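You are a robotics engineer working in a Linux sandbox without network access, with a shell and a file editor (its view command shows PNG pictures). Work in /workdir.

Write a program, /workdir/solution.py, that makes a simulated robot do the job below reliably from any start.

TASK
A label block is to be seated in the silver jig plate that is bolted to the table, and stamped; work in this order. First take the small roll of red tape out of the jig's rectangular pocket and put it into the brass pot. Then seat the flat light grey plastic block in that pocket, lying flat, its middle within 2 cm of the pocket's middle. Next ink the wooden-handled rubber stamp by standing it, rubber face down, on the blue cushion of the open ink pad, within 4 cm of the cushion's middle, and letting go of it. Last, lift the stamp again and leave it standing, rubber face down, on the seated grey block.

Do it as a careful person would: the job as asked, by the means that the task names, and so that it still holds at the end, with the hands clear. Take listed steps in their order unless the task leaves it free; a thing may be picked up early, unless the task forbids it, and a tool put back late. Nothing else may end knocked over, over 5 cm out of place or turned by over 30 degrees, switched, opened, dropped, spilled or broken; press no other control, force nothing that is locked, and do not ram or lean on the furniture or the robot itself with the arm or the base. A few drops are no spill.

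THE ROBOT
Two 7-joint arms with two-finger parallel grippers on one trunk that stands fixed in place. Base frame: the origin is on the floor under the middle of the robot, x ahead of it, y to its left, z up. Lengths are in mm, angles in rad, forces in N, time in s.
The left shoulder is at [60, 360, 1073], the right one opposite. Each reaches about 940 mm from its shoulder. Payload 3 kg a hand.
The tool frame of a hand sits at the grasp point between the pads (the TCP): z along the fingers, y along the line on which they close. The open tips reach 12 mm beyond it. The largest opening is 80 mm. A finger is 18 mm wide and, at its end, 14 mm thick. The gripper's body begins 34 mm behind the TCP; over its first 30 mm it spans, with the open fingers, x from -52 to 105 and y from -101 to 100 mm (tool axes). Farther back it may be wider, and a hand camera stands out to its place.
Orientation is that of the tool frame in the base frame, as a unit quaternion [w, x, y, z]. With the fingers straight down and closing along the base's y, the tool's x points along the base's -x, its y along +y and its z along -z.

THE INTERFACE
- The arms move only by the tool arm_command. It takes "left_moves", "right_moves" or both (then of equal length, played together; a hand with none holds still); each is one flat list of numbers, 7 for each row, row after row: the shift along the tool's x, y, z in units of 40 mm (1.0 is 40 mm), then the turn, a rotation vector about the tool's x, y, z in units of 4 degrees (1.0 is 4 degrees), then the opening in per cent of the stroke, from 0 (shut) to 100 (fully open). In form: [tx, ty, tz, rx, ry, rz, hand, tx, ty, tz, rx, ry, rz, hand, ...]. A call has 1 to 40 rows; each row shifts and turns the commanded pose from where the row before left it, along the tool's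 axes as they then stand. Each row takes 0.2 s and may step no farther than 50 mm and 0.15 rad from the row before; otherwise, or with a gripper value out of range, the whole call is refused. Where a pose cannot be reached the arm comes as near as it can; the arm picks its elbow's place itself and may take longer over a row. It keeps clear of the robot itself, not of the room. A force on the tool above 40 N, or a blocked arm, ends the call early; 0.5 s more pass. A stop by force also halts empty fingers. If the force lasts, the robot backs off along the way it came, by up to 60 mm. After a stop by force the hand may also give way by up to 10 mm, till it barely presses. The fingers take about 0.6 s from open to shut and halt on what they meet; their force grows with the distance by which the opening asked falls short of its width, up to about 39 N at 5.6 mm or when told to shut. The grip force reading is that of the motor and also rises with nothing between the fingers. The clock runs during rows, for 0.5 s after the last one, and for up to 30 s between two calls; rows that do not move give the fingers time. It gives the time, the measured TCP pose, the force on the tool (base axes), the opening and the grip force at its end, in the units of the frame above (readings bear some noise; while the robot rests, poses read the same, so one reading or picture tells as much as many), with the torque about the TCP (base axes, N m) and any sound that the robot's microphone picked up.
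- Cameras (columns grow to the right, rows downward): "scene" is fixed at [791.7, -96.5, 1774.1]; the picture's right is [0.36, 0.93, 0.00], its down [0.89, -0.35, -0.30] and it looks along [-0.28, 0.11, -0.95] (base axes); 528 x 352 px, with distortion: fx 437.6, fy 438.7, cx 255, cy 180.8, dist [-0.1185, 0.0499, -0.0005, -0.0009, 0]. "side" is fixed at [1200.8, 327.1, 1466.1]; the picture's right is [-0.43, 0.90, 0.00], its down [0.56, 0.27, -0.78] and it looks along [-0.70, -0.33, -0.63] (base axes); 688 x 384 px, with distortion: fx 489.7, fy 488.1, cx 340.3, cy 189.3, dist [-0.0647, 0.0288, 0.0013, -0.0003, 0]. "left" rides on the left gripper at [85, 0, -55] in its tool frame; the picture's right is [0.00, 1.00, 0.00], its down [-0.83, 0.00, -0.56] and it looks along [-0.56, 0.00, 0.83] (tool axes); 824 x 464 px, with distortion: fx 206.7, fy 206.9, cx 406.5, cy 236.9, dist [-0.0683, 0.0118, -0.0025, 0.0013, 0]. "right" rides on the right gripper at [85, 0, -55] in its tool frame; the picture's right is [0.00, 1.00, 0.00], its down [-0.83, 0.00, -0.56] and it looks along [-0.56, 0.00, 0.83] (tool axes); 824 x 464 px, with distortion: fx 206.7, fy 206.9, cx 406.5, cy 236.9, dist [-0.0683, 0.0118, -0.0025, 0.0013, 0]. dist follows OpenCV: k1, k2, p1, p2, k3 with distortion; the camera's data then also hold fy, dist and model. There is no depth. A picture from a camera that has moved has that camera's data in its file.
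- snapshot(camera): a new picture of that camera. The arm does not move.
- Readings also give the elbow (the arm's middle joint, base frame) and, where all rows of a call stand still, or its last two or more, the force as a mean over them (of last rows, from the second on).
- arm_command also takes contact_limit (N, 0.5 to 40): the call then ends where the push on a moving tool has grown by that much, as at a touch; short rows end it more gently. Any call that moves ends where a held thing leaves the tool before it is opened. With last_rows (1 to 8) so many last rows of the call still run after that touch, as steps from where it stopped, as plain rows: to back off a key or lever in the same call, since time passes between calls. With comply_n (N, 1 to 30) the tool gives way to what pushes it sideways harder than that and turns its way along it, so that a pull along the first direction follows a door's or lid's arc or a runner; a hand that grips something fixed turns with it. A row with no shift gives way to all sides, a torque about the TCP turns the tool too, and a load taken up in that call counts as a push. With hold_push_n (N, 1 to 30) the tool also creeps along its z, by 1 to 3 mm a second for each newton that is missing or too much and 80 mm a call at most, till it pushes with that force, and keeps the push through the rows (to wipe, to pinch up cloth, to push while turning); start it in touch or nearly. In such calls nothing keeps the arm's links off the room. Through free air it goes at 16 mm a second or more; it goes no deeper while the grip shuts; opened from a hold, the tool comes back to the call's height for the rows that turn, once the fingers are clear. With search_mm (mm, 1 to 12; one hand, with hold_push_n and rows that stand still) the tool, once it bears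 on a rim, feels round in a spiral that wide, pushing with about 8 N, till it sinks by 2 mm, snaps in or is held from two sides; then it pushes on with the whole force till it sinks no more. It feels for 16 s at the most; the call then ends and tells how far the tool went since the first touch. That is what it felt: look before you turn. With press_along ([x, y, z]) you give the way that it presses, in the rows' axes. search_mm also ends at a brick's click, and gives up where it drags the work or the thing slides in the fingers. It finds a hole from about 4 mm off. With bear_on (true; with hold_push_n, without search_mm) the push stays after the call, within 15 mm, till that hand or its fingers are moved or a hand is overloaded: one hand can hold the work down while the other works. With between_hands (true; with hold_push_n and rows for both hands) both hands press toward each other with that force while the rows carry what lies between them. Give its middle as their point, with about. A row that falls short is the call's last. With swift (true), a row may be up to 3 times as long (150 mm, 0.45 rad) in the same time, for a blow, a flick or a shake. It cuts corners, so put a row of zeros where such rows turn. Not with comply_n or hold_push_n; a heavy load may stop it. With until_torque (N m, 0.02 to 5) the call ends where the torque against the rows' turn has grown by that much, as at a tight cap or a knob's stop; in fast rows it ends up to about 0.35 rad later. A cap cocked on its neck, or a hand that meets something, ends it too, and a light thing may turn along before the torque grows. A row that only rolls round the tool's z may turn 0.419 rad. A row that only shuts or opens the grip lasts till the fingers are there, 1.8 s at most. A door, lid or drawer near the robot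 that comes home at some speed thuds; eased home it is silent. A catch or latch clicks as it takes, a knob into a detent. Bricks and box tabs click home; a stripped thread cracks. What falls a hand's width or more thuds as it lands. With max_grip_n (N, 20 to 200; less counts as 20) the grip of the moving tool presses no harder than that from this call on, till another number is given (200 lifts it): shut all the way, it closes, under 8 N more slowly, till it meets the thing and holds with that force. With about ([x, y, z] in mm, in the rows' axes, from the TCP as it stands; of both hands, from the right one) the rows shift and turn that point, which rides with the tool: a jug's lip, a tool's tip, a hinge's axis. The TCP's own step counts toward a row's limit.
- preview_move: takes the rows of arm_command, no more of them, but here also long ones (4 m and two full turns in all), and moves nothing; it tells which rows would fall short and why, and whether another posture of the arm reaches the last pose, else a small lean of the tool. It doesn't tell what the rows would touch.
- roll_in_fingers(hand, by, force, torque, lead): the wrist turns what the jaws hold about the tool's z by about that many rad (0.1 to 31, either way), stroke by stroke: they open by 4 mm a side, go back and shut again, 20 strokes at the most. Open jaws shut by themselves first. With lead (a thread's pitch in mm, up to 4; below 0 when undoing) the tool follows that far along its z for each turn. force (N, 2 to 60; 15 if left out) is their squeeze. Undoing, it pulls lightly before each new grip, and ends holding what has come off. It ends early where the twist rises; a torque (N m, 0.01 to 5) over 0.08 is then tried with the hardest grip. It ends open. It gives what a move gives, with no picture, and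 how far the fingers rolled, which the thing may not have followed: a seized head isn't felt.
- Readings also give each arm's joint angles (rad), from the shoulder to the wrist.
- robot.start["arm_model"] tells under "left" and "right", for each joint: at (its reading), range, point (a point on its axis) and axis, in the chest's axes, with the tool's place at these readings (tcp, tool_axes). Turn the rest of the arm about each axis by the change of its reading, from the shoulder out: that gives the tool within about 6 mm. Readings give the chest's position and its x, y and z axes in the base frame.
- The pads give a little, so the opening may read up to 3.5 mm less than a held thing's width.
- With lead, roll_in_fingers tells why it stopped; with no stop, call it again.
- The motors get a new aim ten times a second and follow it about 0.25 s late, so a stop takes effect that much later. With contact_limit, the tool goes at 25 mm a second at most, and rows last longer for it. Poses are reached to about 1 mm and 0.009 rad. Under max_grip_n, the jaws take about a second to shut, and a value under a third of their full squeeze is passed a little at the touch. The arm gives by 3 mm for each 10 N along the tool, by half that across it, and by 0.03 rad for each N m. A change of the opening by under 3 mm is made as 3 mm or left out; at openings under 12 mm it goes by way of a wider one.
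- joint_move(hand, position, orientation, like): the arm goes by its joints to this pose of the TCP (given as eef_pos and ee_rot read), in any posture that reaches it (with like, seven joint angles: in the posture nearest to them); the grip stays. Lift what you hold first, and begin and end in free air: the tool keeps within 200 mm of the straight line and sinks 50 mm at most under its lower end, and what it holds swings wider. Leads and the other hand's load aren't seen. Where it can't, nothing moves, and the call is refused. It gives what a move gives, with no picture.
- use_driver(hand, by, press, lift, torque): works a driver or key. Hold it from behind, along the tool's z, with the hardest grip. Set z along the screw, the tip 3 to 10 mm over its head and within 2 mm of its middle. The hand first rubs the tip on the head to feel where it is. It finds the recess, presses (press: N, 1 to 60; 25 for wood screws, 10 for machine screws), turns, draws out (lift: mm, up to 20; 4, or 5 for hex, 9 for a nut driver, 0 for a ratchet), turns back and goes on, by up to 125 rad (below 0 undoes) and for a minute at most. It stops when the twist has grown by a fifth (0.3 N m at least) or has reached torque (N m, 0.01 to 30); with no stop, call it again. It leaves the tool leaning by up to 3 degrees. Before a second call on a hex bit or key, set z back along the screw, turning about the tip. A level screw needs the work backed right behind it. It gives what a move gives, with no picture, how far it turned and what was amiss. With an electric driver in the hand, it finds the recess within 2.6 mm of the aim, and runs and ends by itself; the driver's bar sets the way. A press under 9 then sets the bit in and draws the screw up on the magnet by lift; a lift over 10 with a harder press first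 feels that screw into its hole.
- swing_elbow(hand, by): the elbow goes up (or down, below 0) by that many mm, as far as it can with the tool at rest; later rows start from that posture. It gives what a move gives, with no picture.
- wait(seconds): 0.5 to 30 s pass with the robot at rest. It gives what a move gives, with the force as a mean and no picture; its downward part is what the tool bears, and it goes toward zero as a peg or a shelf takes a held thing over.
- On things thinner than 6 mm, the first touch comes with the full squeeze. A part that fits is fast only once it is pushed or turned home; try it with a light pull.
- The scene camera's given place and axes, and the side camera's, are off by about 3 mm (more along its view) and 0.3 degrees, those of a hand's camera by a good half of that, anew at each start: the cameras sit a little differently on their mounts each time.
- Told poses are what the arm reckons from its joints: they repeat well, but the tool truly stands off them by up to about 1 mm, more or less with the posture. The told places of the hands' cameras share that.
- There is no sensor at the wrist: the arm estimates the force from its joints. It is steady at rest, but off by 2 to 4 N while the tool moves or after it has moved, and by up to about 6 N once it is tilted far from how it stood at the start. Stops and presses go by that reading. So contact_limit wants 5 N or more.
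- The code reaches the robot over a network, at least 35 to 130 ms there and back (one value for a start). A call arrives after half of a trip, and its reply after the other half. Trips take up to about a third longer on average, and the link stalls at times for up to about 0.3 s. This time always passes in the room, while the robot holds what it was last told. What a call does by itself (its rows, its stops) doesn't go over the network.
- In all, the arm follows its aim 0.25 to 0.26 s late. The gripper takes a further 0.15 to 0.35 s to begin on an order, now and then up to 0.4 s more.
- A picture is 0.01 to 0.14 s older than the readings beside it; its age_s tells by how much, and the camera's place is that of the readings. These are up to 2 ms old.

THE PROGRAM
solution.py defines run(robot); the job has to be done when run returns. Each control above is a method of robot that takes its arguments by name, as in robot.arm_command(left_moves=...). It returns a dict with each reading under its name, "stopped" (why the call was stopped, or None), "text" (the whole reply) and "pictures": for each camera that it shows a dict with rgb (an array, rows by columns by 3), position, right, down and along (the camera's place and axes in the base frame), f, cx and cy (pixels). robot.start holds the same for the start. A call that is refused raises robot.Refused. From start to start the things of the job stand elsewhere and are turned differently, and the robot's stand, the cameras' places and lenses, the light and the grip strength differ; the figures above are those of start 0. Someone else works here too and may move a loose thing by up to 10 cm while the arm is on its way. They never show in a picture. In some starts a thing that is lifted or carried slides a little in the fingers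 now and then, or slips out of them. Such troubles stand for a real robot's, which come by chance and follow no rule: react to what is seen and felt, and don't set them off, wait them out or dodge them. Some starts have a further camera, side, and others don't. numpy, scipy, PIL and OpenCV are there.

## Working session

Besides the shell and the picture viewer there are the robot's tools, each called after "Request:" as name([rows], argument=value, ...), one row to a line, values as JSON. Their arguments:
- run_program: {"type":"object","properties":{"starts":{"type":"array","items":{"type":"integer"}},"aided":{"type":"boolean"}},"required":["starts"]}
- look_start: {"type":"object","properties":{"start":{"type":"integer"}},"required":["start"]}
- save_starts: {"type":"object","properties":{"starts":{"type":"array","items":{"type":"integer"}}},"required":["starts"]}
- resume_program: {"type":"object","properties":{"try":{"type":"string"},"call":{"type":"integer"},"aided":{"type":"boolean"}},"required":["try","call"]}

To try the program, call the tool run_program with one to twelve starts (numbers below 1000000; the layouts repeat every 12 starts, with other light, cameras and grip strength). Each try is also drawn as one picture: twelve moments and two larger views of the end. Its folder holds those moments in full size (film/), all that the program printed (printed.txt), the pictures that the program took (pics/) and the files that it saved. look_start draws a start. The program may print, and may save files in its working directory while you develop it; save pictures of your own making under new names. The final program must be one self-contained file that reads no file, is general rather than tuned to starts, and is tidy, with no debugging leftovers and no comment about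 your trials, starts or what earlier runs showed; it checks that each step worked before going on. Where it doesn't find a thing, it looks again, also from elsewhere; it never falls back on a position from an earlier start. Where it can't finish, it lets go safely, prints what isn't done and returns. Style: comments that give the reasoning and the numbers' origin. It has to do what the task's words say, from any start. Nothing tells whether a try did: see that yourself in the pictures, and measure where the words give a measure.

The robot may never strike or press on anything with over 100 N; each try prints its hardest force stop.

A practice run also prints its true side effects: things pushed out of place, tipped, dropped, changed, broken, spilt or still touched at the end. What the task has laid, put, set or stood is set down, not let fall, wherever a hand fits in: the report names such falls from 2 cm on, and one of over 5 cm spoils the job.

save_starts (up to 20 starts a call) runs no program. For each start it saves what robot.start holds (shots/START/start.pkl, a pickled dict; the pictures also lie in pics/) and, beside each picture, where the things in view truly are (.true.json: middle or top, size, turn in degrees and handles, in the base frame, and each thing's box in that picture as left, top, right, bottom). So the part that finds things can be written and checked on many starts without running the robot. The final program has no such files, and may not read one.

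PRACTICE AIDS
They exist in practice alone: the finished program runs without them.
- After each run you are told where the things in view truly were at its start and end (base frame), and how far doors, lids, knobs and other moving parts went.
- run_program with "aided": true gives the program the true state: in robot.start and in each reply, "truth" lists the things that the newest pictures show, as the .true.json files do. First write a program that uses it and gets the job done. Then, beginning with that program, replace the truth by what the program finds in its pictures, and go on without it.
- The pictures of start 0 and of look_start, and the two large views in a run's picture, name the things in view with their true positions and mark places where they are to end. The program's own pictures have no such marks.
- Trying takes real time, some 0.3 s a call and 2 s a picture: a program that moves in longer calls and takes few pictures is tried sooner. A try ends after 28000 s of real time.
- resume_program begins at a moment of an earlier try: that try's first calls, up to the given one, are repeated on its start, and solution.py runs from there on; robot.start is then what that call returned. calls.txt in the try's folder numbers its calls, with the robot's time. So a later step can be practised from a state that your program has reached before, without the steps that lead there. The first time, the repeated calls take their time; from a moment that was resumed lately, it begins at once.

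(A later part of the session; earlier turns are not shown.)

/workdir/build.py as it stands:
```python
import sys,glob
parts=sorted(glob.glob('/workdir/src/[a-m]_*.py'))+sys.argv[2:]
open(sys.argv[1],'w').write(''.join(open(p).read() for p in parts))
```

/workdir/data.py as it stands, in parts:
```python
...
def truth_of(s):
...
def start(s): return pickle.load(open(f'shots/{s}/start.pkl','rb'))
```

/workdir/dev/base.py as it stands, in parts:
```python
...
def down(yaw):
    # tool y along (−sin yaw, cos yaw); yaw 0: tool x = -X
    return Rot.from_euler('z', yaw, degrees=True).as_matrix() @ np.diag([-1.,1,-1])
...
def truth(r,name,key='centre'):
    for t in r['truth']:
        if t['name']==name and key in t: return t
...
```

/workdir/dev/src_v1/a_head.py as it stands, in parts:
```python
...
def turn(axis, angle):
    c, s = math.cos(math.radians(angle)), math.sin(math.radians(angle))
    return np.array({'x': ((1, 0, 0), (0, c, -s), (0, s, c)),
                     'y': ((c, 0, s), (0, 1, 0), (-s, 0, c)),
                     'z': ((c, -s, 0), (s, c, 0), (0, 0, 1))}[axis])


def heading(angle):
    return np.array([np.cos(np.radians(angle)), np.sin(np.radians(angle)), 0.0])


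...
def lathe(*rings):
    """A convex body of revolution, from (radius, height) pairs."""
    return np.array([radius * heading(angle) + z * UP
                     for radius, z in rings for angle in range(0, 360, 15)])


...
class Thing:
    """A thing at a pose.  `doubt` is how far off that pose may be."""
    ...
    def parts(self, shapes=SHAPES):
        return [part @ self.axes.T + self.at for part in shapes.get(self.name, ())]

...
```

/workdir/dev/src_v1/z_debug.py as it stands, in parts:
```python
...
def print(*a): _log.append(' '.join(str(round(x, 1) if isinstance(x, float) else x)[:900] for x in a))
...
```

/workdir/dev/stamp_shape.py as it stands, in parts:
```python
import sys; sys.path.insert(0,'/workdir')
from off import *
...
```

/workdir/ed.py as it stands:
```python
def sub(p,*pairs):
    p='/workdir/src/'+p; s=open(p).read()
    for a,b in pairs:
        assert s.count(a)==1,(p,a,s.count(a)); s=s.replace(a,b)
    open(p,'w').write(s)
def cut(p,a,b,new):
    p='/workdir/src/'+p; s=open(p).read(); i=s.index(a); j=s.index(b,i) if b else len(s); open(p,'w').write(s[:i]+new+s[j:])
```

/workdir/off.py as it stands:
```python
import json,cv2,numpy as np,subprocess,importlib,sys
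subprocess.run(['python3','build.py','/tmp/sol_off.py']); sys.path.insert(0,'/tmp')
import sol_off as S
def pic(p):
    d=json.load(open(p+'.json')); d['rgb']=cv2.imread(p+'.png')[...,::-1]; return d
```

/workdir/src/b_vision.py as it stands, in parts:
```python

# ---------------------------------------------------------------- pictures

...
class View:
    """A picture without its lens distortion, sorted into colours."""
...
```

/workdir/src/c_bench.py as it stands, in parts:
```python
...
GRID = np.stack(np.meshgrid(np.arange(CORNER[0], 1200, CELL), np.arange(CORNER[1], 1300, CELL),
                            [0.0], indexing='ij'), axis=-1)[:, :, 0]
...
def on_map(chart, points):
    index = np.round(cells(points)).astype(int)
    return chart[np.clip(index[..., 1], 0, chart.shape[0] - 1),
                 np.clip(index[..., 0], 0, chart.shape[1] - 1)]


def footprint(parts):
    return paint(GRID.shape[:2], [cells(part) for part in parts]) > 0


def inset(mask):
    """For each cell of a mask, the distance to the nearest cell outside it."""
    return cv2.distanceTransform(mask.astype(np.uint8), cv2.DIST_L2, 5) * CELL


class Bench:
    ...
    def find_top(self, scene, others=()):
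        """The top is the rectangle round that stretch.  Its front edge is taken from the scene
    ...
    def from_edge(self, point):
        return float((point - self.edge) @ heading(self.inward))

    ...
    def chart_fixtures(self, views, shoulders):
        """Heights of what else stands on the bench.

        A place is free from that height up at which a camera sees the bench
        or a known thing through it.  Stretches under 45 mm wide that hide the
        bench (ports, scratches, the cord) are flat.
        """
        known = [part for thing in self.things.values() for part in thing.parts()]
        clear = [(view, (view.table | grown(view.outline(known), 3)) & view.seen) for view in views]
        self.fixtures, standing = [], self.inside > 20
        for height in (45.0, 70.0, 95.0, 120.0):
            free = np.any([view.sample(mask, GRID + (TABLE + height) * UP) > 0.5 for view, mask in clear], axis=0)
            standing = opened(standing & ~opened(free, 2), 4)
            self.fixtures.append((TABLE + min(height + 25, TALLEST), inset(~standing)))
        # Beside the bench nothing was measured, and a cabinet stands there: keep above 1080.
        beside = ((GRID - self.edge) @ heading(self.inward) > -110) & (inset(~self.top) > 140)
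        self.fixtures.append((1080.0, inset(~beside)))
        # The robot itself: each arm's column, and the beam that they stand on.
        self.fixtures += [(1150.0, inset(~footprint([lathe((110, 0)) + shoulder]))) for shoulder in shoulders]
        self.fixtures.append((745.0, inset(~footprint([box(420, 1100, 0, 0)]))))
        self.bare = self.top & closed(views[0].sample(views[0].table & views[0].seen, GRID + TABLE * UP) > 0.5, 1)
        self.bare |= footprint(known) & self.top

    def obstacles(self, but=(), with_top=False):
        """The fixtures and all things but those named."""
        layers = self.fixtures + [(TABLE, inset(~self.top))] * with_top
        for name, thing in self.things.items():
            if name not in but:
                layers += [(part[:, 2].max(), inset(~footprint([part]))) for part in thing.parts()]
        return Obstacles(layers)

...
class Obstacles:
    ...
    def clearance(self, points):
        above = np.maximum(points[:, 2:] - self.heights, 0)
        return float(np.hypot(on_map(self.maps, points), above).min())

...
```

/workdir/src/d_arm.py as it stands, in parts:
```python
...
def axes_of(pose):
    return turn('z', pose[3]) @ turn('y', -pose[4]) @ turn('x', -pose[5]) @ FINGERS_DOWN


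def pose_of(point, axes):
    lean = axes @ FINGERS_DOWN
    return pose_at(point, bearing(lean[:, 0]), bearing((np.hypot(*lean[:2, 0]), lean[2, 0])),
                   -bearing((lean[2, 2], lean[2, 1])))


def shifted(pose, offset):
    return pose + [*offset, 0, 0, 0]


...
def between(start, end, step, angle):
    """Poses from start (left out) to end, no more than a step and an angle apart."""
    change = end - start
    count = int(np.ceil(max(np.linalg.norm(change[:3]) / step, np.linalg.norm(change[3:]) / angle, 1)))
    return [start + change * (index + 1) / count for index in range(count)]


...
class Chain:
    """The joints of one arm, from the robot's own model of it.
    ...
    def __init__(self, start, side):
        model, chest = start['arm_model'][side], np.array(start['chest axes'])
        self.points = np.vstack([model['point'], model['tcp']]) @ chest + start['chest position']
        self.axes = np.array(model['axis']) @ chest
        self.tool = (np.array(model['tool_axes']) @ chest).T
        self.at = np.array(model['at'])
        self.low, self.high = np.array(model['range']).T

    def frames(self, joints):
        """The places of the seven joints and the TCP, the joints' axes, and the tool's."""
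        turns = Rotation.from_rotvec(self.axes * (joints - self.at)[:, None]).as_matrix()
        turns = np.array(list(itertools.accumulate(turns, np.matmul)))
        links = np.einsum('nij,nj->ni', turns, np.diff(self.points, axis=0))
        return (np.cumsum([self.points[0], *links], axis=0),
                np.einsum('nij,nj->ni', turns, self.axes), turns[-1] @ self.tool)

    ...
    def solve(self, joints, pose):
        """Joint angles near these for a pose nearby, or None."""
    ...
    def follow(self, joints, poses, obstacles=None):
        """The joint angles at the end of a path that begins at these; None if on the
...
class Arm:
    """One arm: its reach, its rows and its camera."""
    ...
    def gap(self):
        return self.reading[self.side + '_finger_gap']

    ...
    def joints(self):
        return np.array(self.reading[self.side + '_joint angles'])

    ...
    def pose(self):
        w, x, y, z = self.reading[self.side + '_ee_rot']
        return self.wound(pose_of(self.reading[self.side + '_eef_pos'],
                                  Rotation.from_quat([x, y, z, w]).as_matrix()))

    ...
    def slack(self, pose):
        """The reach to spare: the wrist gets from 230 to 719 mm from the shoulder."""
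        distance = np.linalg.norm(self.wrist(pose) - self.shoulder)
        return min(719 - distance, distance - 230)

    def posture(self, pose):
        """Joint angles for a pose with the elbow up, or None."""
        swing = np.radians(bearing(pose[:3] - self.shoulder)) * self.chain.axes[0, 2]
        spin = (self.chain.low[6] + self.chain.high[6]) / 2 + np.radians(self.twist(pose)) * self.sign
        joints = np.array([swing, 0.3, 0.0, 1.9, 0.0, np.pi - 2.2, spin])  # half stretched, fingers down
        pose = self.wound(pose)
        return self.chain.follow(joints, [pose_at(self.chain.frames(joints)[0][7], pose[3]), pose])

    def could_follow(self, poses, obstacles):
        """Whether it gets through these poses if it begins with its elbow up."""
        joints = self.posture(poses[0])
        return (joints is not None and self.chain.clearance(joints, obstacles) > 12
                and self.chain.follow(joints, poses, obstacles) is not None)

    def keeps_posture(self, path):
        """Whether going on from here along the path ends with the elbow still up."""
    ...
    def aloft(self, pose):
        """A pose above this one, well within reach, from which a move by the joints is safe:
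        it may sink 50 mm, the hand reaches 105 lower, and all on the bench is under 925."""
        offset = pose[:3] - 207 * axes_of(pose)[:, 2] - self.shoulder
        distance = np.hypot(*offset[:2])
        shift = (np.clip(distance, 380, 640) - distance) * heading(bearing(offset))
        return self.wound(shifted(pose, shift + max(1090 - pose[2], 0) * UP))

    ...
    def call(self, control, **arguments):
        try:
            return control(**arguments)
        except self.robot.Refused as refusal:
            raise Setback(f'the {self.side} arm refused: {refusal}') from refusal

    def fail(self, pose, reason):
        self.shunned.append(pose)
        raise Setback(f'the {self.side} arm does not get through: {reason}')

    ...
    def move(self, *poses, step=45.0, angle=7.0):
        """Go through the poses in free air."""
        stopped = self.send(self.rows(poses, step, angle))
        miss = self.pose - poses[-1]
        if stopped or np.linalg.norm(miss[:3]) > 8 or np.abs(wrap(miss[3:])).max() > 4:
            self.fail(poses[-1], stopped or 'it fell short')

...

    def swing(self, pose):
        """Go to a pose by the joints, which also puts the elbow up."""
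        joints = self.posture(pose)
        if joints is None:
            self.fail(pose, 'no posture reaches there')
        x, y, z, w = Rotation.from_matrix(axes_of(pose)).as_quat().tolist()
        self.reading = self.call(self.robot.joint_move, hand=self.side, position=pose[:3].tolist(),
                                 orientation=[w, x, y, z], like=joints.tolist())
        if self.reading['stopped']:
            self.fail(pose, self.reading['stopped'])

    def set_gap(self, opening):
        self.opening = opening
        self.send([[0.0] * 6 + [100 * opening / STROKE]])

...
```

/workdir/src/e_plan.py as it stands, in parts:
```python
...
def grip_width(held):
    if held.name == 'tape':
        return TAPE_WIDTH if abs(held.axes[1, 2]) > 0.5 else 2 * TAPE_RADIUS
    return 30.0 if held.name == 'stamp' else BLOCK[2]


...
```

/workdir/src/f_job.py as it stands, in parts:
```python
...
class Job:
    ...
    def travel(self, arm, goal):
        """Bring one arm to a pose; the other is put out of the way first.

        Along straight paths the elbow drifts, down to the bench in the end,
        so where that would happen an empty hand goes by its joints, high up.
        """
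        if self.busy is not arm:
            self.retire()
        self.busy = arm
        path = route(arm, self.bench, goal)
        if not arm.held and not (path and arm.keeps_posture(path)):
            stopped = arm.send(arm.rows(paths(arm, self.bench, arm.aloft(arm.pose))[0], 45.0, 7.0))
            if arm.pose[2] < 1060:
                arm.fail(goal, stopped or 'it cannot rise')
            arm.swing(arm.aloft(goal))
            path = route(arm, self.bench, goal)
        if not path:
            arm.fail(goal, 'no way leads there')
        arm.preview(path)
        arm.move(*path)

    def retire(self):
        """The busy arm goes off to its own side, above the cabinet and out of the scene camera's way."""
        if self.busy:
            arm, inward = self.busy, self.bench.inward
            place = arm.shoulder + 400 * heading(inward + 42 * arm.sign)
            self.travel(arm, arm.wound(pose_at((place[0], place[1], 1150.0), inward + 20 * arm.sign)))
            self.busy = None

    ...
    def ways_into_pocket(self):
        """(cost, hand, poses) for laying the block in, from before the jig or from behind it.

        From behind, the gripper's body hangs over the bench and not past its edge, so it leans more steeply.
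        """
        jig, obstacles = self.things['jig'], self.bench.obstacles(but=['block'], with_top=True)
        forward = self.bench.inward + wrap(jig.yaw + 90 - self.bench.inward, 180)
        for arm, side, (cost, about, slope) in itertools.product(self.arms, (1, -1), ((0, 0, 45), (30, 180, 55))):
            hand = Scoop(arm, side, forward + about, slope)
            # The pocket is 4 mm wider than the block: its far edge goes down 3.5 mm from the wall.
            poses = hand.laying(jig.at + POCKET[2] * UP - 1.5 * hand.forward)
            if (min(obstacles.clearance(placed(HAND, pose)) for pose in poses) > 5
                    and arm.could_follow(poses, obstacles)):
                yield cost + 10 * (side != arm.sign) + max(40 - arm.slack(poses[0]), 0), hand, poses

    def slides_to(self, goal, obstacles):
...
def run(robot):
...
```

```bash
        pocket.  Gives where to slide it next, and the hand and its poses for laying it."""
        bench, block = self.bench, self.things['block']
        obstacles, all_round = bench.obstacles(but=['block']), bench.obstacles(but=['block'], with_top=True)
        axes = turn('z', block.yaw + wrap(bench.inward + 90 - block.yaw, 180))
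        foot = block.at + heading(bench.inward) * (BLOCK[1] / 2 - Scoop.OVERHANG - bench.from_edge(block.at))
        foot[2] = TABLE
        ways, options = list(self.ways_into_pocket()), []
        for offset in range(-400, 410, 10):
            goal = Thing('block', foot + offset * heading(bench.inward + 90), axes)
            leg = on_map(bench.top, goal.at + 60 * heading(bench.inward)) and self.slides_to(goal, obstacles)
            for cost, hand, laying in ways if leg else []:
                arm = hand.arm
                taking = Scoop(arm, hand.side, bench.inward, 25).taking(goal.at)
                slack = min(arm.slack(pose) for pose in taking)
                if slack > 15 and obstacles.clearance(placed(hand_points(40), taking[4])) > MARGIN:
                    options.append((cost + leg[0] + 0.1 * abs(offset) + 0.2 * max(80 - slack, 0)
                                    + 60 * sum(apart(taking[0], pose) < 40 for pose in arm.shunned),
                                    leg[1], hand, laying, taking))
        for _, goal, hand, laying, taking in sorted(options, key=cost_of)[:60]:
            if hand.arm.could_follow(taking + laying, all_round):
                return goal, hand, laying
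        raise Setback('the block has no free way to the edge')

    def press(self, goal, spot, angles=range(0, 360, 30)):
        """Bring both fingertips down on the block, so that they can go on with it to a goal.
        Gives the arm, and its pose for the block at the goal."""
        def plan():
            block, obstacles = self.things['block'], self.bench.obstacles(but=['block', 'jig'])
            options = []
            for cost, pose, gap in presses_on(block, spot, angles):
                change = hand_for(in_hand(block, pose), goal.at, goal.axes) - pose
                change[3] = wrap(change[3])
                if min(obstacles.clearance(placed(hand_points(gap), pose + share * change))
                       for share in np.linspace(0, 1, 6)) > MARGIN:
                    options.append((cost, pose, (gap, change)))
            return self.choose(options, 40, ['block', 'jig'], lift=HOVER, then=lambda pose, note: [pose + note[1]])

        arm, pose, (gap, change) = self.hover_over(plan, HOVER, 'block')
        arm.set_gap(gap)
        arm.move(shifted(pose, 25 * UP))
        if not arm.feel(pose_at((*pose[:2], min(pose[2], pose[2] + change[2]) - 5), *pose[3:])):
            raise Setback('the fingers did not meet the block')
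        return arm, pose + change

    def rub(self, arm, *poses):
        """Go through the poses on the level while pressing down with 6 N: the pads
        hold the block better than the bench or the jig does, so it goes along."""
        poses = [pose_at((*pose[:2], arm.pose[2]), *pose[3:]) for pose in poses]
        stopped = arm.send(arm.rows(poses, 5.0, 3.0), hold_push_n=6.0, press_along=(-UP @ axes_of(arm.pose)).tolist())
        if stopped:
            arm.fail(poses[-1], stopped)

    def bring_block_to_edge(self):
        """The block is as wide as the hand opens and too flat to take from above,
        so it is drawn over the bench's edge to be taken by its faces."""
        bench = self.bench
        for _ in range(8):
            block = self.things['block']
            above = block.at + max(30 - bench.from_edge(block.at), 0) * heading(bench.inward)
            view = self.look(self.view_from_above(above), 'block')
            block = self.things['block']
            if apart(block.at, above) > 40:  # it has been moved, and is seen aslant
                continue
            if not bench.fit_edge(view, block.at, 200.0, 25.0) and bench.from_edge(block.at) < 60:
                raise Setback('the edge of the bench is not in sight')
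            goal, hand, laying = self.station()
            change = goal.at - block.at
            if (abs(bench.from_edge(block.at) + Scoop.OVERHANG - BLOCK[1] / 2) < 3
                    and np.linalg.norm(change) < 12 and abs(wrap(goal.yaw - block.yaw)) < 3):
                return hand, laying
            # The fingers press on the half that stays on the bench.
            arm, end = self.press(goal, (0.0, 8 * np.sign(goal.axes[:, 1] @ heading(bench.inward))))
            self.rub(arm, end)
            arm.move(shifted(arm.pose, 30 * UP), step=15.0)
            self.things['block'] = Thing('block', goal.at, goal.axes, doubt=15.0)
        raise Setback('the block does not follow the fingers')

    def scoop(self, arm, side):
        """Take the overhanging block by its faces.  The fingers slope by 25 degrees, which keeps
        the wrist above the bench; the lower one tips the block up to that slope before they shut."""
        block = self.things['block']
        hand = Scoop(arm, side, self.bench.inward + wrap(block.yaw + 90 - self.bench.inward, 180), 25)
        above, beside, before, under, grip, away = hand.taking(block.at)
        arm.set_gap(40.0)
        self.travel(arm, above)
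        arm.preview([beside, before, under, grip, away])
        arm.move(beside, before, step=20.0)
        taken = not arm.feel(under, 8.0) and not arm.feel(grip, 10.0)
        if taken:
            arm.set_gap(0.0)
            taken = abs(arm.gap - BLOCK[2]) < 4
        if not taken:
            arm.set_gap(40.0)
            arm.move(*[under] * (arm.pose[2] > under[2] + 8), before, beside, above, step=8.0)
            raise Setback('the fingers did not get hold of the block')
        arm.held = Thing('block', (0, BLOCK[2] / 2, TIP - Scoop.BITE + BLOCK[1] / 2), turn('x', 90))
        arm.move(away, step=10.0)

    def lay(self, arm, poses):
        above, down, *arc, out, away = poses
        self.travel(arm, above)
        arm.feel(shifted(down, -5 * UP))
        arm.held = None
        arm.set_gap(48.0)
        for pose in arc:
            arm.feel(pose)
        arm.move(shifted(arm.pose, (out - arc[-1])[:3]), step=4.0)
        arm.move(away, step=20.0)

    def fetch_block(self):
        jig = self.things['jig']
        if jig.doubt > 8:
            self.look(self.view_from_above(jig.at), 'jig')
        hand, laying = self.bring_block_to_edge()
        self.scoop(hand.arm, hand.side)
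        self.lay(hand.arm, laying)
        self.things['block'] = self.pocket(self.things['block'])

    def pocket(self, block):
        """The block's pose when seated."""
        jig = self.things['jig']
        return Thing('block', jig.at + POCKET[2] * UP, turn('z', block.yaw + wrap(jig.yaw - block.yaw, 180)), 15.0)

    def settle_block(self):
        """Slide the block that lies on the jig till it sinks into the pocket, and feel that it has:
        the fingertips stand near opposite corners, and on the rim it would be 5 mm higher."""
        self.look(self.view_from_above(self.things['jig'].at), 'block')
        if not self.things['jig'].covers(self.things['block'].at, JIG):
            return
        goal = self.pocket(self.things['block'])
        arm, end = self.press(goal, (0.0, 0.0), (60, 120, 240, 300))
        if arm.pose[2] > end[2] + 2:
            self.rub(arm, end)
        if arm.pose[2] > end[2] + 2:
            self.rub(arm, *[end + [*goal.axes @ (x, y, 0), twist, 0, 0] for x, y, twist in
                            ((0, 4, 0), (4, 4, 2), (4, -4, -2), (-4, -4, 2), (-4, 4, -2), (0, 0, 0))])
        self.seated = arm.pose[2] < end[2] + 2
        arm.move(shifted(arm.pose, 30 * UP), step=15.0)
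        self.things['block'] = goal

    # -- the whole

    def stands_on(self, base, size):
        """Whether the stamp stands there with its rubber, 32 mm wide, inside the edges."""
        stamp, base = self.things.get('stamp'), self.things.get(base)
        return bool(stamp and base and stamp.upright and base.covers(stamp.at, size, -14))

    def still_to_do(self):
        steps = (('putting the tape into the pot', self.bench.tape_in_pot()),
                 ('seating the block in the jig', self.seated),
                 ('inking the stamp', self.inked),
                 ('standing the stamp on the block', self.seated and self.stands_on('block', BLOCK)))
        return [name for name, done in steps if not done]

    def step(self):
        """Do the next thing that is still to do."""
        things = self.things
        if not self.bench.tape_in_pot():
            self.transfer('tape', 'pot', lambda held: places_in_pot(held, things['pot']))
        elif not self.seated and not things['jig'].covers(things['block'].at, JIG):
            self.fetch_block()
        elif not self.seated:
            self.settle_block()
        elif not self.inked:
            self.transfer('stamp', 'pad', lambda held: places_on_face(held, things['pad'], CUSHION))
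            self.inked = self.stands_on('pad', CUSHION)
        else:
            self.transfer('stamp', 'block', lambda held: places_on_face(held, things['block'], BLOCK))

    def put_away(self, arm):
        """Set down what a hand still holds: the block where it came from, the others on a bare place."""
        name = arm.held.name
        if name == 'block':
            hand = Scoop(arm, 1 if arm.pose[5] < 0 else -1, self.bench.inward, 45)
            self.lay(arm, hand.laying(self.things['block'].at + Scoop.OVERHANG * hand.forward))
        else:
            spots = sorted(((0.05 * apart(spot, arm.pose), spot) for spot in self.bench.free_spots(name)), key=cost_of)
            places = places_on_edge if name == 'tape' else places_on_bench
            self.set_down(arm, lambda held: places(held, spots[:40]), [])

    def back_off(self):
        """After a setback: set down what is still held, lift the hand clear and open it."""
        arm = self.busy
        if not arm:
            return
        for _ in range(2):
            if arm.held:
                with contextlib.suppress(Setback):
                    self.put_away(arm)
        if arm.held:  # no plan is left: straight down till it rests on something
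            arm.send(arm.rows([pose_at((*arm.pose[:2], TABLE), *arm.pose[3:])], 4.0, 2.0), contact_limit=6.0)
            arm.held = None
            arm.set_gap(min(arm.gap + 15, STROKE))
        along = axes_of(arm.pose)[:, 2]
        out = shifted(arm.pose, -25 * along * (along[2] > -0.8))  # fingers that lie low may be under something
        arm.send(arm.rows([out, shifted(out, 60 * UP)], 15.0, 7.0))
        arm.set_gap(STROKE)


def run(robot):
    job, unsure = Job(robot), True
    for _ in range(30):  # the job has seven steps; the rest is for setbacks
        try:
            if unsure:
                job.back_off()
                if not job.bench.fixtures:
                    job.begin()
                job.survey()
                if not job.still_to_do():
                    break
            job.step()
            unsure = not job.still_to_do()  # the end is checked on a fresh look, with the hands away
        except Setback as setback:
            print(f'Trying again, since {setback}.')
            unsure = True
    else:
        with contextlib.suppress(Setback):
            job.back_off()
    with contextlib.suppress(Setback):
        job.retire()
    left = job.still_to_do()
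    print(f'Not done: {"; ".join(left)}.' if left else 'All done.')
E
python3 - <<'E'
from ed import sub
sub('e_plan.py',("def presses_on(block, spot):","def presses_on(block, spot, angles):"),("itertools.product(range(0, 360, 30), (0, 15, 30)):\n        room","itertools.product(angles, (0, 15, 30)):\n        room"))
E
python3 build.py /tmp/x.py && python3 -m pyflakes /tmp/x.py 2>&1 | head
```

```text
python3.13: No module named pyflakes
```

```bash
cd /workdir && cat > t_plan.py <<'E'
# dry run of the planner: kinematics only, beliefs are the truth.  t_plan.py layout[:seed] ...
import sys,time; sys.path.insert(0,'/workdir')
from off import *; import data
from scipy.spatial.transform import Rotation as R
np.set_printoptions(precision=0,suppress=True,linewidth=200)
LOG=[]; VERB='-v' in sys.argv
def say(*a):
    LOG.append(' '.join(str(x) for x in a))
class Fake:
    class Refused(Exception): pass
    def __init__(s,st): s.start=dict(st); s.r=dict(st); s.ch={k:S.Chain(st,k) for k in('left','right')}; s.hops=0; s.rows=0; s.low=99
    def put(s,side,q):
        P,_,T=s.ch[side].frames(q); x,y,z,w=R.from_matrix(T).as_quat()
        s.r={**s.r,side+'_joint angles':q,side+'_eef_pos':P[7],side+'_ee_rot':[w,x,y,z],'stopped':None}
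        if s.job.bench.fixtures: s.low=min(s.low,s.ch[side].clearance(q,s.ob))
    def joint_move(s,hand,position,orientation,like):
        s.hops+=1; s.put(hand,np.array(like)); return s.r
    def preview_move(s,**k): return {'text':'ok'}
    def arm_command(s,**k):
        side='left' if 'left_moves' in k else 'right'; ch=s.ch[side]; q=np.array(s.r[side+'_joint angles'])
        P,_,T=ch.frames(q); p=P[7]; s.r={**s.r,'stopped':None}
        if s.job.bench.fixtures: s.ob=s.job.bench.obstacles(but=['tape','stamp'],with_top=True)
        for row in np.reshape(k[side+'_moves'],(-1,7)):
            assert np.linalg.norm(row[:3])*40<=50 and np.radians(np.linalg.norm(row[3:6])*4)<=0.15,row
            s.rows+=1; p=p+T@row[:3]*40; T=T@R.from_rotvec(row[3:6]*4,degrees=True).as_matrix()
            q2=ch.solve(q,S.pose_of(p,T))
            if q2 is None or (q2<ch.low).any() or (q2>ch.high).any(): say('   FELL SHORT',side,p,None if q2 is None else np.degrees(q2)); break
            q=q2; s.put(side,q)
        s.r={**s.r,side+'_finger_gap':row[6]*0.8 if row[6]>0 else s.width}
        return s.r
def dry(layout,seed):
    LOG.clear(); st=data.start(layout); f=Fake(st); f.width=12
    job=S.Job(f); f.job=job; b=job.bench
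    views=[S.View(st['pictures'][k]) for k in('scene','right','left')]
    b.find_top(views[0],views[1:]); T=data.truth_of(layout)
    b.inward=T['jig'][3]+90; b.edge=b.edge+S.heading(b.inward)*(b.from_edge(T['jig'][:3])-110)
    for n,k,z in(('pad','cushion',780),('jig','jig',780),('block','block',780),('pot','pot',780),('tape','tape',799.5),('stamp','stamp',780)):
        b.things[n]=S.Thing(n,(*T[k][:2],z),S.turn('z',T[k][3]),5)
    job.scene=lambda:None
    for job.busy in job.arms: job.retire()
    ref=f'dev/begin/{layout}'
    import os
    if os.path.exists(ref+'_scene.png'):
        views=[S.View(pic(ref+'_'+k)) for k in('scene','right','left')]; e,i=b.edge,b.inward; b.find_top(views[0],views[1:]); b.edge,b.inward=e,i
    b.chart_fixtures(views,[a.shoulder for a in job.arms])
    if seed:
        rng=np.random.default_rng(seed*12+layout); n=['tape','block','stamp','pot','pad'][seed%5]; th=b.things[n]
        ob=b.obstacles(but=[n])
        for _ in range(300):
            at=th.at+rng.uniform(50,100)*S.heading(rng.uniform(0,360)); at[2]=789.5 if n=='tape' else 780
            new=S.Thing(n,at,S.turn('z',rng.uniform(-25,25))@th.axes,5); pts=S.GRID[S.footprint(new.parts())]+780*S.UP
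            if ob.clearance(pts)>5 and S.on_map(b.inside,at)>35: b.things[n]=new; say('moved',n,th.at,at); break
    b.update=lambda *a:[]; b.fit_edge=lambda *a:True
    for a in job.arms: a.view=lambda:None; a.check_hold=lambda v:None
    def feel(arm,pose,force=6.):
        who=sys._getframe(1).f_code.co_name; touch=who in('set_down','press') or (who=='lay' and arm.held)
        arm.move(S.shifted(pose,5.5*S.UP*bool(touch)),step=20.); return bool(touch)
    S.Arm.feel=feel
    def wrapm(name):
        g=getattr(job,name)
        def h(*a):
            if name=='pick': f.width=S.grip_width(a[2]); say(' pick',a[2].name,a[0].side,a[1])
            if name=='scoop': f.width=12; say(' scoop',a[0].side,a[1],b.things['block'].at)
            if name=='lay': say(' lay',a[1][1])
            r=g(*a)
            if name=='press': say(' press',r[0].side,r[0].pose,'->',r[1][:4])
            if name=='set_down': say('  down',a[2],a[0].pose)
            return r
        setattr(job,name,h)
    for n in('pick','set_down','scoop','lay','press'): wrapm(n)
    S.print=say; J=S.Job; S.Job=lambda r:job; t0=time.process_time()
    try: S.run(f)
    finally: S.Job=J
    bad=[l for l in LOG if 'again' in l or 'SHORT' in l]
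    picks=''.join(l.split()[1][0]+l.split()[2][0].upper()+' ' for l in LOG if l.startswith(' pick'))
    print(f"{layout}:{seed} {LOG[-1][:40]} {picks} press {sum(l.startswith(' press') for l in LOG)} hops {f.hops} rows {f.rows} link {f.low:.0f} cpu {time.process_time()-t0:.0f} trouble {len(bad)}",LOG[0] if seed else '',*[l[:110] for l in dict.fromkeys(bad)][:2],flush=True)
    if VERB: print('\n'.join(LOG[:40]))
for a in sys.argv[1:]:
    if a[0]!='-': l,_,s=a.partition(':'); dry(int(l),int(s or 0))
E
python3 t_plan.py 0 5 -v
```

```text
0:0 All done. tR tR sL sL  press 2 hops 13 rows 466 link 22 cpu 12 trouble 0 
 pick tape right [ 659. -196.  812.  150.   30.    0.]
  down [] [764. -69. 873. 150. -60.  -0.]
 pick tape right [772. -81. 835.  60.  15.   0.]
  down ['pot'] [679. 133. 932.  30.   6.  -0.]
 press right [638. -14. 804.  30.  -0.  -0.] -> [572. -14. 804.  30.]
 scoop left 1 [564. -14. 780.]
 lay [ 651. -200.  846.  -90.    0.  -45.]
 press right [ 660. -200.  814.  -30.   -0.    0.] -> [ 660. -200.  814.  -30.]
 pick stamp left [802.  83. 840.  15.  15.   0.]
  down ['pad'] [635. 288. 913.  60.  15.   0.]
 pick stamp left [635. 288. 853.  60.  15.   0.]
  down ['jig', 'block'] [ 660. -200.  921.  -58.   15.   -0.]
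All done.
5:0 All done. tR tR sR sR  press 2 hops 7 rows 499 link 16 cpu 11 trouble 1  Trying again, since the right arm does not get through: no way leads there.
 pick tape right [ 255. -612.  812.   75.   30.    0.]
  down [] [ 450. -612.  873.  -90.  -60.    0.]
 pick tape right [ 443. -600.  836.    0.   15.    0.]
  down ['pot'] [ 530. -472.  932.    0.    0.   -0.]
 press right [ 358. -414.  807.  105.   30.   -0.] -> [ 448. -291.  807.  105.]
 scoop right -1 [ 442. -285.  780.]
Trying again, since the right arm does not get through: no way leads there.
 scoop right -1 [ 442. -285.  780.]
 lay [ 254. -607.  853. -135.    0.   35.]
 press right [ 255. -608.  816.  105.   15.   -0.] -> [ 255. -608.  816.  105.]
 pick stamp right [ 612. -522.  840.   -0.    0.    0.]
  down ['pad'] [ 559. -189.  913.   82.    0.   -0.]
 pick stamp right [ 560. -189.  853.   75.   15.    0.]
  down ['jig', 'block'] [ 255. -607.  922.   99.   15.    0.]
All done.
```

```bash
cd /workdir && python3 - <<'E'
from ed import sub,cut
cut('d_arm.py','    def swing(self, pose):','    def set_gap','''    def swing_over(self, goal):
        """Go by the joints to high above a pose, in the posture that leads down to it with the elbow up."""
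        pose, joints = self.aloft(goal), self.posture(goal)
        if joints is not None:
            joints = self.chain.follow(joints, [goal, pose])
        if joints is None:
            self.fail(goal, 'no posture leads there')
        x, y, z, w = Rotation.from_matrix(axes_of(pose)).as_quat().tolist()
        self.reading = self.call(self.robot.joint_move, hand=self.side, position=pose[:3].tolist(),
                                 orientation=[w, x, y, z], like=joints.tolist())
        if self.reading['stopped']:
            self.fail(goal, self.reading['stopped'])

''')
sub('f_job.py',("arm.swing(arm.aloft(goal))","arm.swing_over(goal)"))
sub('d_arm.py',("""        joints = self.posture(poses[0])
        return (joints is not None and self.chain.clearance(joints, obstacles) > 12
                and self.chain.follow(joints, poses, obstacles) is not None)
""","""        joints = self.posture(poses[0])
        return (joints is not None and self.chain.clearance(joints, obstacles) > 12
                and all(self.chain.follow(joints, path, obstacles) is not None
                        for path in (poses, [poses[0], self.aloft(poses[0])])))
"""),('''"""Whether it gets through these poses if it begins with its elbow up."""''','''"""Whether it gets down to these poses and through them if it begins with its elbow up."""'''))
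E
(python3 t_plan.py 5 -v; python3 t_plan.py 1 2 3 4 6) > /tmp/o1 2>&1 & python3 t_plan.py 7 8 9 10 11 > /tmp/o2 2>&1; wait; cat /tmp/o1 /tmp/o2
```

```text
5:0 Not done: seating the block in the jig;  tR tR  press 0 hops 3 rows 1511 link 23 cpu 16 trouble 28  Trying again, since the block has no free way to the edge.
 pick tape right [ 255. -612.  812.   75.   30.    0.]
  down [] [ 450. -612.  873.  -90.  -60.    0.]
 pick tape right [ 443. -600.  836.    0.   15.    0.]
  down ['pot'] [ 530. -472.  932.    0.    0.   -0.]
Trying again, since the block has no free way to the edge.
Trying again, since the block has no free way to the edge.
Trying again, since the block has no free way to the edge.
Trying again, since the block has no free way to the edge.
Trying again, since the block has no free way to the edge.
Trying again, since the block has no free way to the edge.
Trying again, since the block has no free way to the edge.
Trying again, since the block has no free way to the edge.
Trying again, since the block has no free way to the edge.
Trying again, since the block has no free way to the edge.
Trying again, since the block has no free way to the edge.
Trying again, since the block has no free way to the edge.
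Trying again, since the block has no free way to the edge.
Trying again, since the block has no free way to the edge.
Trying again, since the block has no free way to the edge.
Trying again, since the block has no free way to the edge.
Trying again, since the block has no free way to the edge.
Trying again, since the block has no free way to the edge.
Trying again, since the block has no free way to the edge.
Trying again, since the block has no free way to the edge.
Trying again, since the block has no free way to the edge.
Trying again, since the block has no free way to the edge.
Trying again, since the block has no free way to the edge.
Trying again, since the block has no free way to the edge.
Trying again, since the block has no free way to the edge.
Trying again, since the block has no free way to the edge.
Trying again, since the block has no free way to the edge.
Trying again, since the block has no free way to the edge.
Not done: seating the block in the jig; inking the stamp; standing the stamp on the block.
1:0 All done. tR tR sL sL  press 2 hops 10 rows 474 link 46 cpu 12 trouble 0 
2:0 All done. tR tR sL sL  press 2 hops 10 rows 438 link 43 cpu 11 trouble 0 
3:0 All done. tR tR sR sR  press 2 hops 8 rows 440 link 57 cpu 10 trouble 0 
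4:0 All done. tR tR tL sL sL  press 2 hops 12 rows 532 link 32 cpu 11 trouble 0 
6:0 All done. tL tL sL sL  press 2 hops 9 rows 451 link 55 cpu 8 trouble 0 
7:0 Not done: seating the block in the jig;  tR tL  press 0 hops 47 rows 1367 link 56 cpu 15 trouble 28  Trying again, since the block has no free way to the edge.
8:0 All done. tR tR sL sL  press 2 hops 9 rows 452 link 9 cpu 9 trouble 0 
9:0 All done. tR tL sL sL  press 2 hops 7 rows 484 link 40 cpu 10 trouble 0 
10:0 All done. tR tR sL sL  press 2 hops 10 rows 504 link 15 cpu 13 trouble 0 
11:0 All done. tR tL sR sR  press 2 hops 8 rows 468 link 49 cpu 10 trouble 0 
```

```bash
cd /workdir && python3 - <<'E'
s=open('t_plan.py').read()
s=s.replace("print('\\n'.join(LOG[:40]))","print('\\n'.join(list(dict.fromkeys(LOG))[:40]))")
s=s.replace("def dry(layout,seed):","""if '-w' in sys.argv:
    def follow(self,joints,poses,obstacles=None):
        least=min(12.0,self.clearance(joints,obstacles)-3) if obstacles else None
        for k,(a,b) in enumerate(zip(poses,poses[1:])):
            for pose in S.between(a,b,40.,10.):
                last,joints=joints,self.solve(joints,pose)
                why='noconv' if joints is None else 'whip' if np.abs(joints-last).max()>0.6 else 'limit' if (joints<np.minimum(self.low+.05,last-.01)).any() or (joints>np.maximum(self.high-.05,last+.01)).any() else 'link' if obstacles and self.clearance(joints,obstacles)<least else None
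                if why:
                    if len(WHY)<int(sys.argv[sys.argv.index('-w')+1][1:]) and sys._getframe(1).f_code.co_name!='keeps_posture': WHY.append(1); say('    ',why,sys._getframe(1).f_code.co_name,k,len(poses),poses[0],pose,np.degrees(last))
                    return None
        return joints
    WHY=[]; S.Chain.follow=follow
def dry(layout,seed):""")
open('t_plan.py','w').write(s)
E
python3 t_plan.py 5 -v -w -14 | cut -c1-190 & python3 t_plan.py 7 -v -w -10 | cut -c1-190; wait
```

```text
5:0 Not done: seating the block in the jig;  tR tR  press 0 hops 3 rows 1511 link 23 cpu 17 trouble 28  Trying again, since the block has no free way to the edge.
     link <genexpr> 2 5 [ 254. -612.  872.   60.   30.    0.] [ 276. -612.  872.   43.   20.    0.] [ -58.   -8.   -0.  162.   37.   41. -141.]
     link <genexpr> 2 5 [ 254. -612.  872.   60.   30.    0.] [ 279. -609.  872.   43.   20.    0.] [ -58.   -8.    0.  162.   37.   41. -141.]
 pick tape right [ 255. -612.  812.   75.   30.    0.]
  down [] [ 450. -612.  873.  -90.  -60.    0.]
 pick tape right [ 443. -600.  836.    0.   15.    0.]
  down ['pot'] [ 530. -472.  932.    0.    0.   -0.]
     noconv posture 0 2 [ 182. -247.  984.   45.    0.    0.] [ 211. -391.  942.   45.    0.  -14.] [ 76.  46.   1.  65.   5.  78. 121.]
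     noconv posture 0 2 [ 182. -247.  984. -135.    0.    0.] [ 211. -391.  942. -135.    0.   14.] [ 76.  46.   1.  65.   5.  78. -59.]
     link <genexpr> 0 2 [ 396. -239.  854.   45.    0.   65.] [ 401. -233.  888.   45.    0.   65.] [ 44.   9.   1. 158. -84.  66.  75.]
     link <genexpr> 0 2 [ 389. -246.  854.   45.    0.   65.] [ 395. -239.  888.   45.    0.   65.] [ 43.   8.   2. 159. -84.  66.  76.]
     link <genexpr> 0 2 [ 403. -232.  854.   45.    0.   65.] [ 415. -217.  955.   45.    0.   65.] [ 45.  -3.   0. 158. -78.  68.  63.]
     link <genexpr> 0 2 [ 396. -239.  854.  225.    0.  -65.] [ 401. -233.  888.  225.    0.  -65.] [  44.    9.    1.  158.  -84.   66. -105.]
     link <genexpr> 0 2 [ 389. -246.  854.  225.    0.  -65.] [ 395. -239.  888.  225.    0.  -65.] [  43.    8.    2.  159.  -84.   66. -104.]
     link <genexpr> 0 2 [ 403. -232.  854.  225.    0.  -65.] [ 415. -217.  955.  225.    0.  -65.] [  45.   -3.    0.  158.  -78.   68. -117.]
Trying again, since the block has no free way to the edge.
Not done: seating the block in the jig; inking the stamp; standing the stamp on the block.
7:0 Not done: seating the block in the jig;  tR tL  press 0 hops 47 rows 1367 link 56 cpu 17 trouble 28  Trying again, since the block has no free way to the edge.
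 pick tape right [ 705. -318.  812.  -15.   30.    0.]
  down [] [664.  31. 873. 150. -60.  -0.]
 pick tape left [675.  25. 836.  60.   0.   0.]
  down ['pot'] [778.  60. 932.  30.   0.  -0.]
     limit <genexpr> 2 8 [ 701. -300.  871.  -90.    0.  -45.] [ 691. -300.  839.  -90.    0.  -45.] [ 25.  38. -21. 128.  -7. -29. 111.]
     noconv <genexpr> 4 8 [ 708. -300.  878.   90.    0.  -35.] [ 735. -300.  828.   90.    0.  -35.] [  4.  76.   1.  29.   2. 110. -86.]
     limit <genexpr> 2 8 [ 701. -300.  871.   90.    0.   45.] [ 691. -300.  839.   90.    0.   45.] [ 25.  38. -21. 128.  -7. -29. -69.]
     noconv <genexpr> 4 8 [ 708. -300.  878.  -90.    0.   35.] [ 735. -300.  828.  -90.    0.   35.] [  4.  76.   1.  30.   2. 110.  94.]
     noconv posture 0 2 [491. -84. 984. -90.   0.   0.] [ 678. -276.  883.  -90.    0.  -40.] [ 57.  62. -14.  57. -23.  42. -23.]
     limit posture 0 2 [ 494.  -82.  984. -270.    0.    0.] [ 518. -106.  973. -270.    0.   -4.] [  46.   17.    0.  109.    0.   54. -224.]
     noconv posture 0 2 [ 491.  -84.  984. -270.    0.    0.] [ 678. -276.  883. -270.    0.   40.] [  57.   62.  -14.   57.  -23.   42. -203.]
     noconv posture 0 2 [494. -82. 984. -90.   0.   0.] [ 613. -203.  925.  -90.    0.   19.] [ 41.  60.   3.  43.   8.  88. -48.]
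Trying again, since the block has no free way to the edge.
Not done: seating the block in the jig; inking the stamp; standing the stamp on the block.
```

```bash
cd /workdir && python3 - <<'E'
from ed import sub,cut
sub('c_bench.py',("(1150.0, inset(~footprint([lathe((110, 0)) + shoulder])))","(1140.0, inset(~footprint([lathe((80, 0)) + shoulder])))"))
sub('f_job.py',("""        for arm, side, (cost, about, slope) in itertools.product(self.arms, (1, -1), ((0, 0, 45), (30, 180, 55))):
""","""        for arm, side, about, slope in itertools.product(self.arms, (1, -1), (0, 180), (45, 54, 62)):
"""),("""                yield cost + 10 * (side != arm.sign) + max(40 - arm.slack(poses[0]), 0), hand, poses
""","""                yield (about / 6 + slope - 45 + 10 * (side != arm.sign)
                       + max(40 - arm.slack(poses[0]), 0)), hand, poses
"""),("""        From behind, the gripper's body hangs over the bench and not past its edge, so it leans more steeply.
""","""        A slope of 45 degrees lets it down most gently; the wrist's stop or the bench may ask for more.
"""))
E
python3 t_plan.py 5 -v  | cut -c1-190 & python3 t_plan.py 7 -v  | cut -c1-190; wait
```

```text
7:0 Not done: seating the block in the jig;  tR tL  press 1 hops 6 rows 464 link 56 cpu 7 trouble 82     FELL SHORT right [ 659. -300.  988.] [  29.   27.  -31.   95. -159.  -34.   80.] Tryi
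 pick tape right [ 705. -318.  812.  -15.   30.    0.]
  down [] [664.  31. 873. 150. -60.  -0.]
 pick tape left [675.  25. 836.  60.   0.   0.]
  down ['pot'] [778.  60. 932.  30.   0.  -0.]
 press right [ 647. -114.  804.   30.    0.   -0.] -> [622. -34. 804.  30.]
 scoop right -1 [614. -34. 780.]
 lay [ 720. -300.  857.   90.    0.   28.]
   FELL SHORT right [ 659. -300.  988.] [  29.   27.  -31.   95. -159.  -34.   80.]
Trying again, since the right arm does not get through: it cannot rise.
   FELL SHORT right [ 659. -300.  983.] [  29.   27.  -31.   96. -159.  -34.   80.]
Not done: seating the block in the jig; inking the stamp; standing the stamp on the block.
5:0 All done. tR tR sR sR  press 2 hops 7 rows 530 link 35 cpu 11 trouble 0 
 pick tape right [ 254. -612.  812.   60.   30.    0.]
  down [] [ 450. -612.  873.  -90.  -60.    0.]
 pick tape right [ 443. -600.  836.    0.   15.    0.]
  down ['pot'] [ 530. -472.  932.    0.    0.   -0.]
 press left [ 359. -414.  807.  -45.   30.    0.] -> [ 448. -291.  807.  -45.]
 scoop right -1 [ 442. -285.  780.]
 lay [ 255. -608.  853. -135.    0.   36.]
 press right [ 254. -608.  816.  105.   15.   -0.] -> [ 255. -608.  816.  105.]
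 pick stamp right [ 612. -522.  840.   -0.    0.    0.]
  down ['pad'] [ 560. -189.  914.   82.    0.   -0.]
 pick stamp right [ 560. -189.  853.   75.   15.    0.]
  down ['jig', 'block'] [ 254. -608.  922.   99.   15.   -0.]
All done.
```

```bash
cd /workdir && python3 - <<'E'
from ed import sub,cut
sub('d_arm.py',("""        self.low, self.high = np.array(model['range']).T
""","""        self.low, self.high = np.array(model['range']).T
        # Rolled farther than this the wrist has flipped over, and can no longer turn the fingers down.
        self.low[4], self.high[4] = -2.2, 2.2
"""),("for path in (poses, [poses[0], self.aloft(poses[0])])))","for path in ([*poses, self.aloft(poses[-1])], [poses[0], self.aloft(poses[0])])))"),
('"""Whether it gets down to these poses and through them if it begins with its elbow up."""','"""Whether it gets down to these poses, through them and up again, beginning with its elbow up."""'))
E
python3 t_plan.py 7 -v -w -30 | cut -c1-190
```

```text
7:0 Not done: seating the block in the jig;  tR tL  press 0 hops 47 rows 1367 link 56 cpu 24 trouble 28  Trying again, since the block has no free way to the edge.
 pick tape right [ 705. -318.  812.  -15.   30.    0.]
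  down [] [664.  31. 873. 150. -60.  -0.]
 pick tape left [675.  25. 836.  60.   0.   0.]
  down ['pot'] [778.  60. 932.  30.   0.  -0.]
     limit <genexpr> 2 9 [ 701. -300.  871.  -90.    0.  -45.] [ 691. -300.  839.  -90.    0.  -45.] [ 25.  38. -21. 128.  -7. -29. 111.]
     noconv <genexpr> 3 9 [ 710. -300.  878.   90.    0.  -36.] [ 731. -300.  830.   90.    0.  -36.] [  4.  72.   1.  35.   2. 109. -86.]
     noconv <genexpr> 6 9 [ 700. -300.  882.   90.    0.  -28.] [ 761. -300.  887.   90.    0.  -28.] [  4.  69.   0.  38.   2. 101. -86.]
     limit <genexpr> 2 9 [ 701. -300.  871.   90.    0.   45.] [ 691. -300.  839.   90.    0.   45.] [ 25.  38. -21. 128.  -7. -29. -69.]
     noconv <genexpr> 3 9 [ 710. -300.  878.  -90.    0.   36.] [ 731. -300.  830.  -90.    0.   36.] [  4.  72.   1.  35.   2. 109.  94.]
     noconv <genexpr> 6 9 [ 700. -300.  882.  -90.    0.   28.] [ 761. -300.  887.  -90.    0.   28.] [  4.  68.   0.  38.   2. 101.  94.]
     noconv posture 0 2 [491. -84. 984. -90.   0.   0.] [ 678. -276.  883.  -90.    0.  -40.] [ 57.  62. -14.  57. -23.  42. -23.]
     noconv posture 0 2 [495. -81. 984. -90.   0.   0.] [ 686. -276.  889.  -90.    0.  -32.] [ 53.  66.  -9.  46. -16.  51. -31.]
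     noconv posture 0 2 [498. -78. 984. -90.   0.   0.] [ 670. -251.  905.  -90.    0.  -22.] [ 50.  58.  -5.  55. -11.  55. -36.]
     limit posture 0 2 [ 494.  -81.  984. -270.    0.    0.] [ 518. -105.  972. -270.    0.   -4.] [  45.   17.    0.  109.    0.   54. -225.]
     limit posture 0 2 [ 491.  -84.  984. -270.    0.    0.] [ 517. -111.  972. -270.    0.   -4.] [  46.   17.    0.  109.    0.   54. -224.]
     noconv posture 0 2 [ 491.  -84.  984. -270.    0.    0.] [ 678. -276.  883. -270.    0.   40.] [  57.   62.  -14.   57.  -23.   42. -203.]
     noconv posture 0 2 [ 495.  -81.  984. -270.    0.    0.] [ 686. -276.  889. -270.    0.   32.] [  53.   66.   -9.   46.  -16.   51. -211.]
     noconv posture 0 2 [ 498.  -78.  984. -270.    0.    0.] [ 670. -251.  905. -270.    0.   22.] [  50.   58.   -5.   55.  -11.   55. -216.]
     noconv posture 0 2 [494. -81. 984. -90.   0.   0.] [ 614. -203.  925.  -90.    0.   20.] [ 41.  61.   3.  42.   8.  89. -48.]
     noconv posture 0 2 [491. -84. 984. -90.   0.   0.] [ 596. -192.  933.  -90.    0.   14.] [ 43.  46.   2.  66.   6.  75. -48.]
     whip posture 0 2 [613. -82. 984.  90.   0.   0.] [ 576. -100.  910.   90.    0.   37.] [ 40.  13. -16. 133. -41.  12. -25.]
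     whip posture 0 2 [618. -91. 984.  90.   0.   0.] [ 578. -110.  910.   90.    0.   37.] [ 39.  13. -16. 133. -41.  12. -27.]
     whip posture 0 2 [609. -73. 984.  90.   0.   0.] [575. -91. 910.  90.   0.  37.] [ 41.  14. -16. 132. -41.  13. -24.]
     whip posture 0 2 [ 622. -100.  984.   90.    0.    0.] [ 580. -119.  910.   90.    0.   37.] [ 38.  13. -16. 134. -41.  11. -28.]
     whip posture 0 2 [604. -64. 984.  90.   0.   0.] [573. -81. 910.  90.   0.  37.] [ 42.  14. -16. 132. -41.  14. -23.]
     whip posture 0 2 [599. -55. 984.  90.   0.   0.] [571. -72. 910.  90.   0.  37.] [ 43.  14. -16. 131. -41.  14. -23.]
     whip posture 0 2 [595. -47. 984.  90.   0.   0.] [568. -63. 910.  90.   0.  37.] [ 44.  14. -15. 130. -41.  15. -22.]
     whip posture 0 2 [ 627. -110.  984.   90.    0.    0.] [ 582. -129.  910.   90.    0.   37.] [ 37.  13. -16. 134. -41.  10. -29.]
     whip posture 0 2 [590. -39. 984.  90.   0.   0.] [561. -57. 891.  90.   0.  46.] [ 59.  19. -31. 129. -74.   9.  13.]
     whip posture 0 2 [585. -31. 984.  90.   0.   0.] [559. -48. 891.  90.   0.  46.] [ 59.  19. -31. 129. -73.  10.  12.]
     whip posture 0 2 [580. -24. 984.  90.   0.   0.] [558. -38. 891.  90.   0.  46.] [ 60.  19. -30. 128. -71.  11.  12.]
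     limit <genexpr> 0 15 [549. -34. 854.  90.   0.  65.] [549. -34. 829.  90.   0.  65.] [  81.   32.  -40.  128. -123.   33.   79.]
Trying again, since the block has no free way to the edge.
Not done: seating the block in the jig; inking the stamp; standing the stamp on the block.
```

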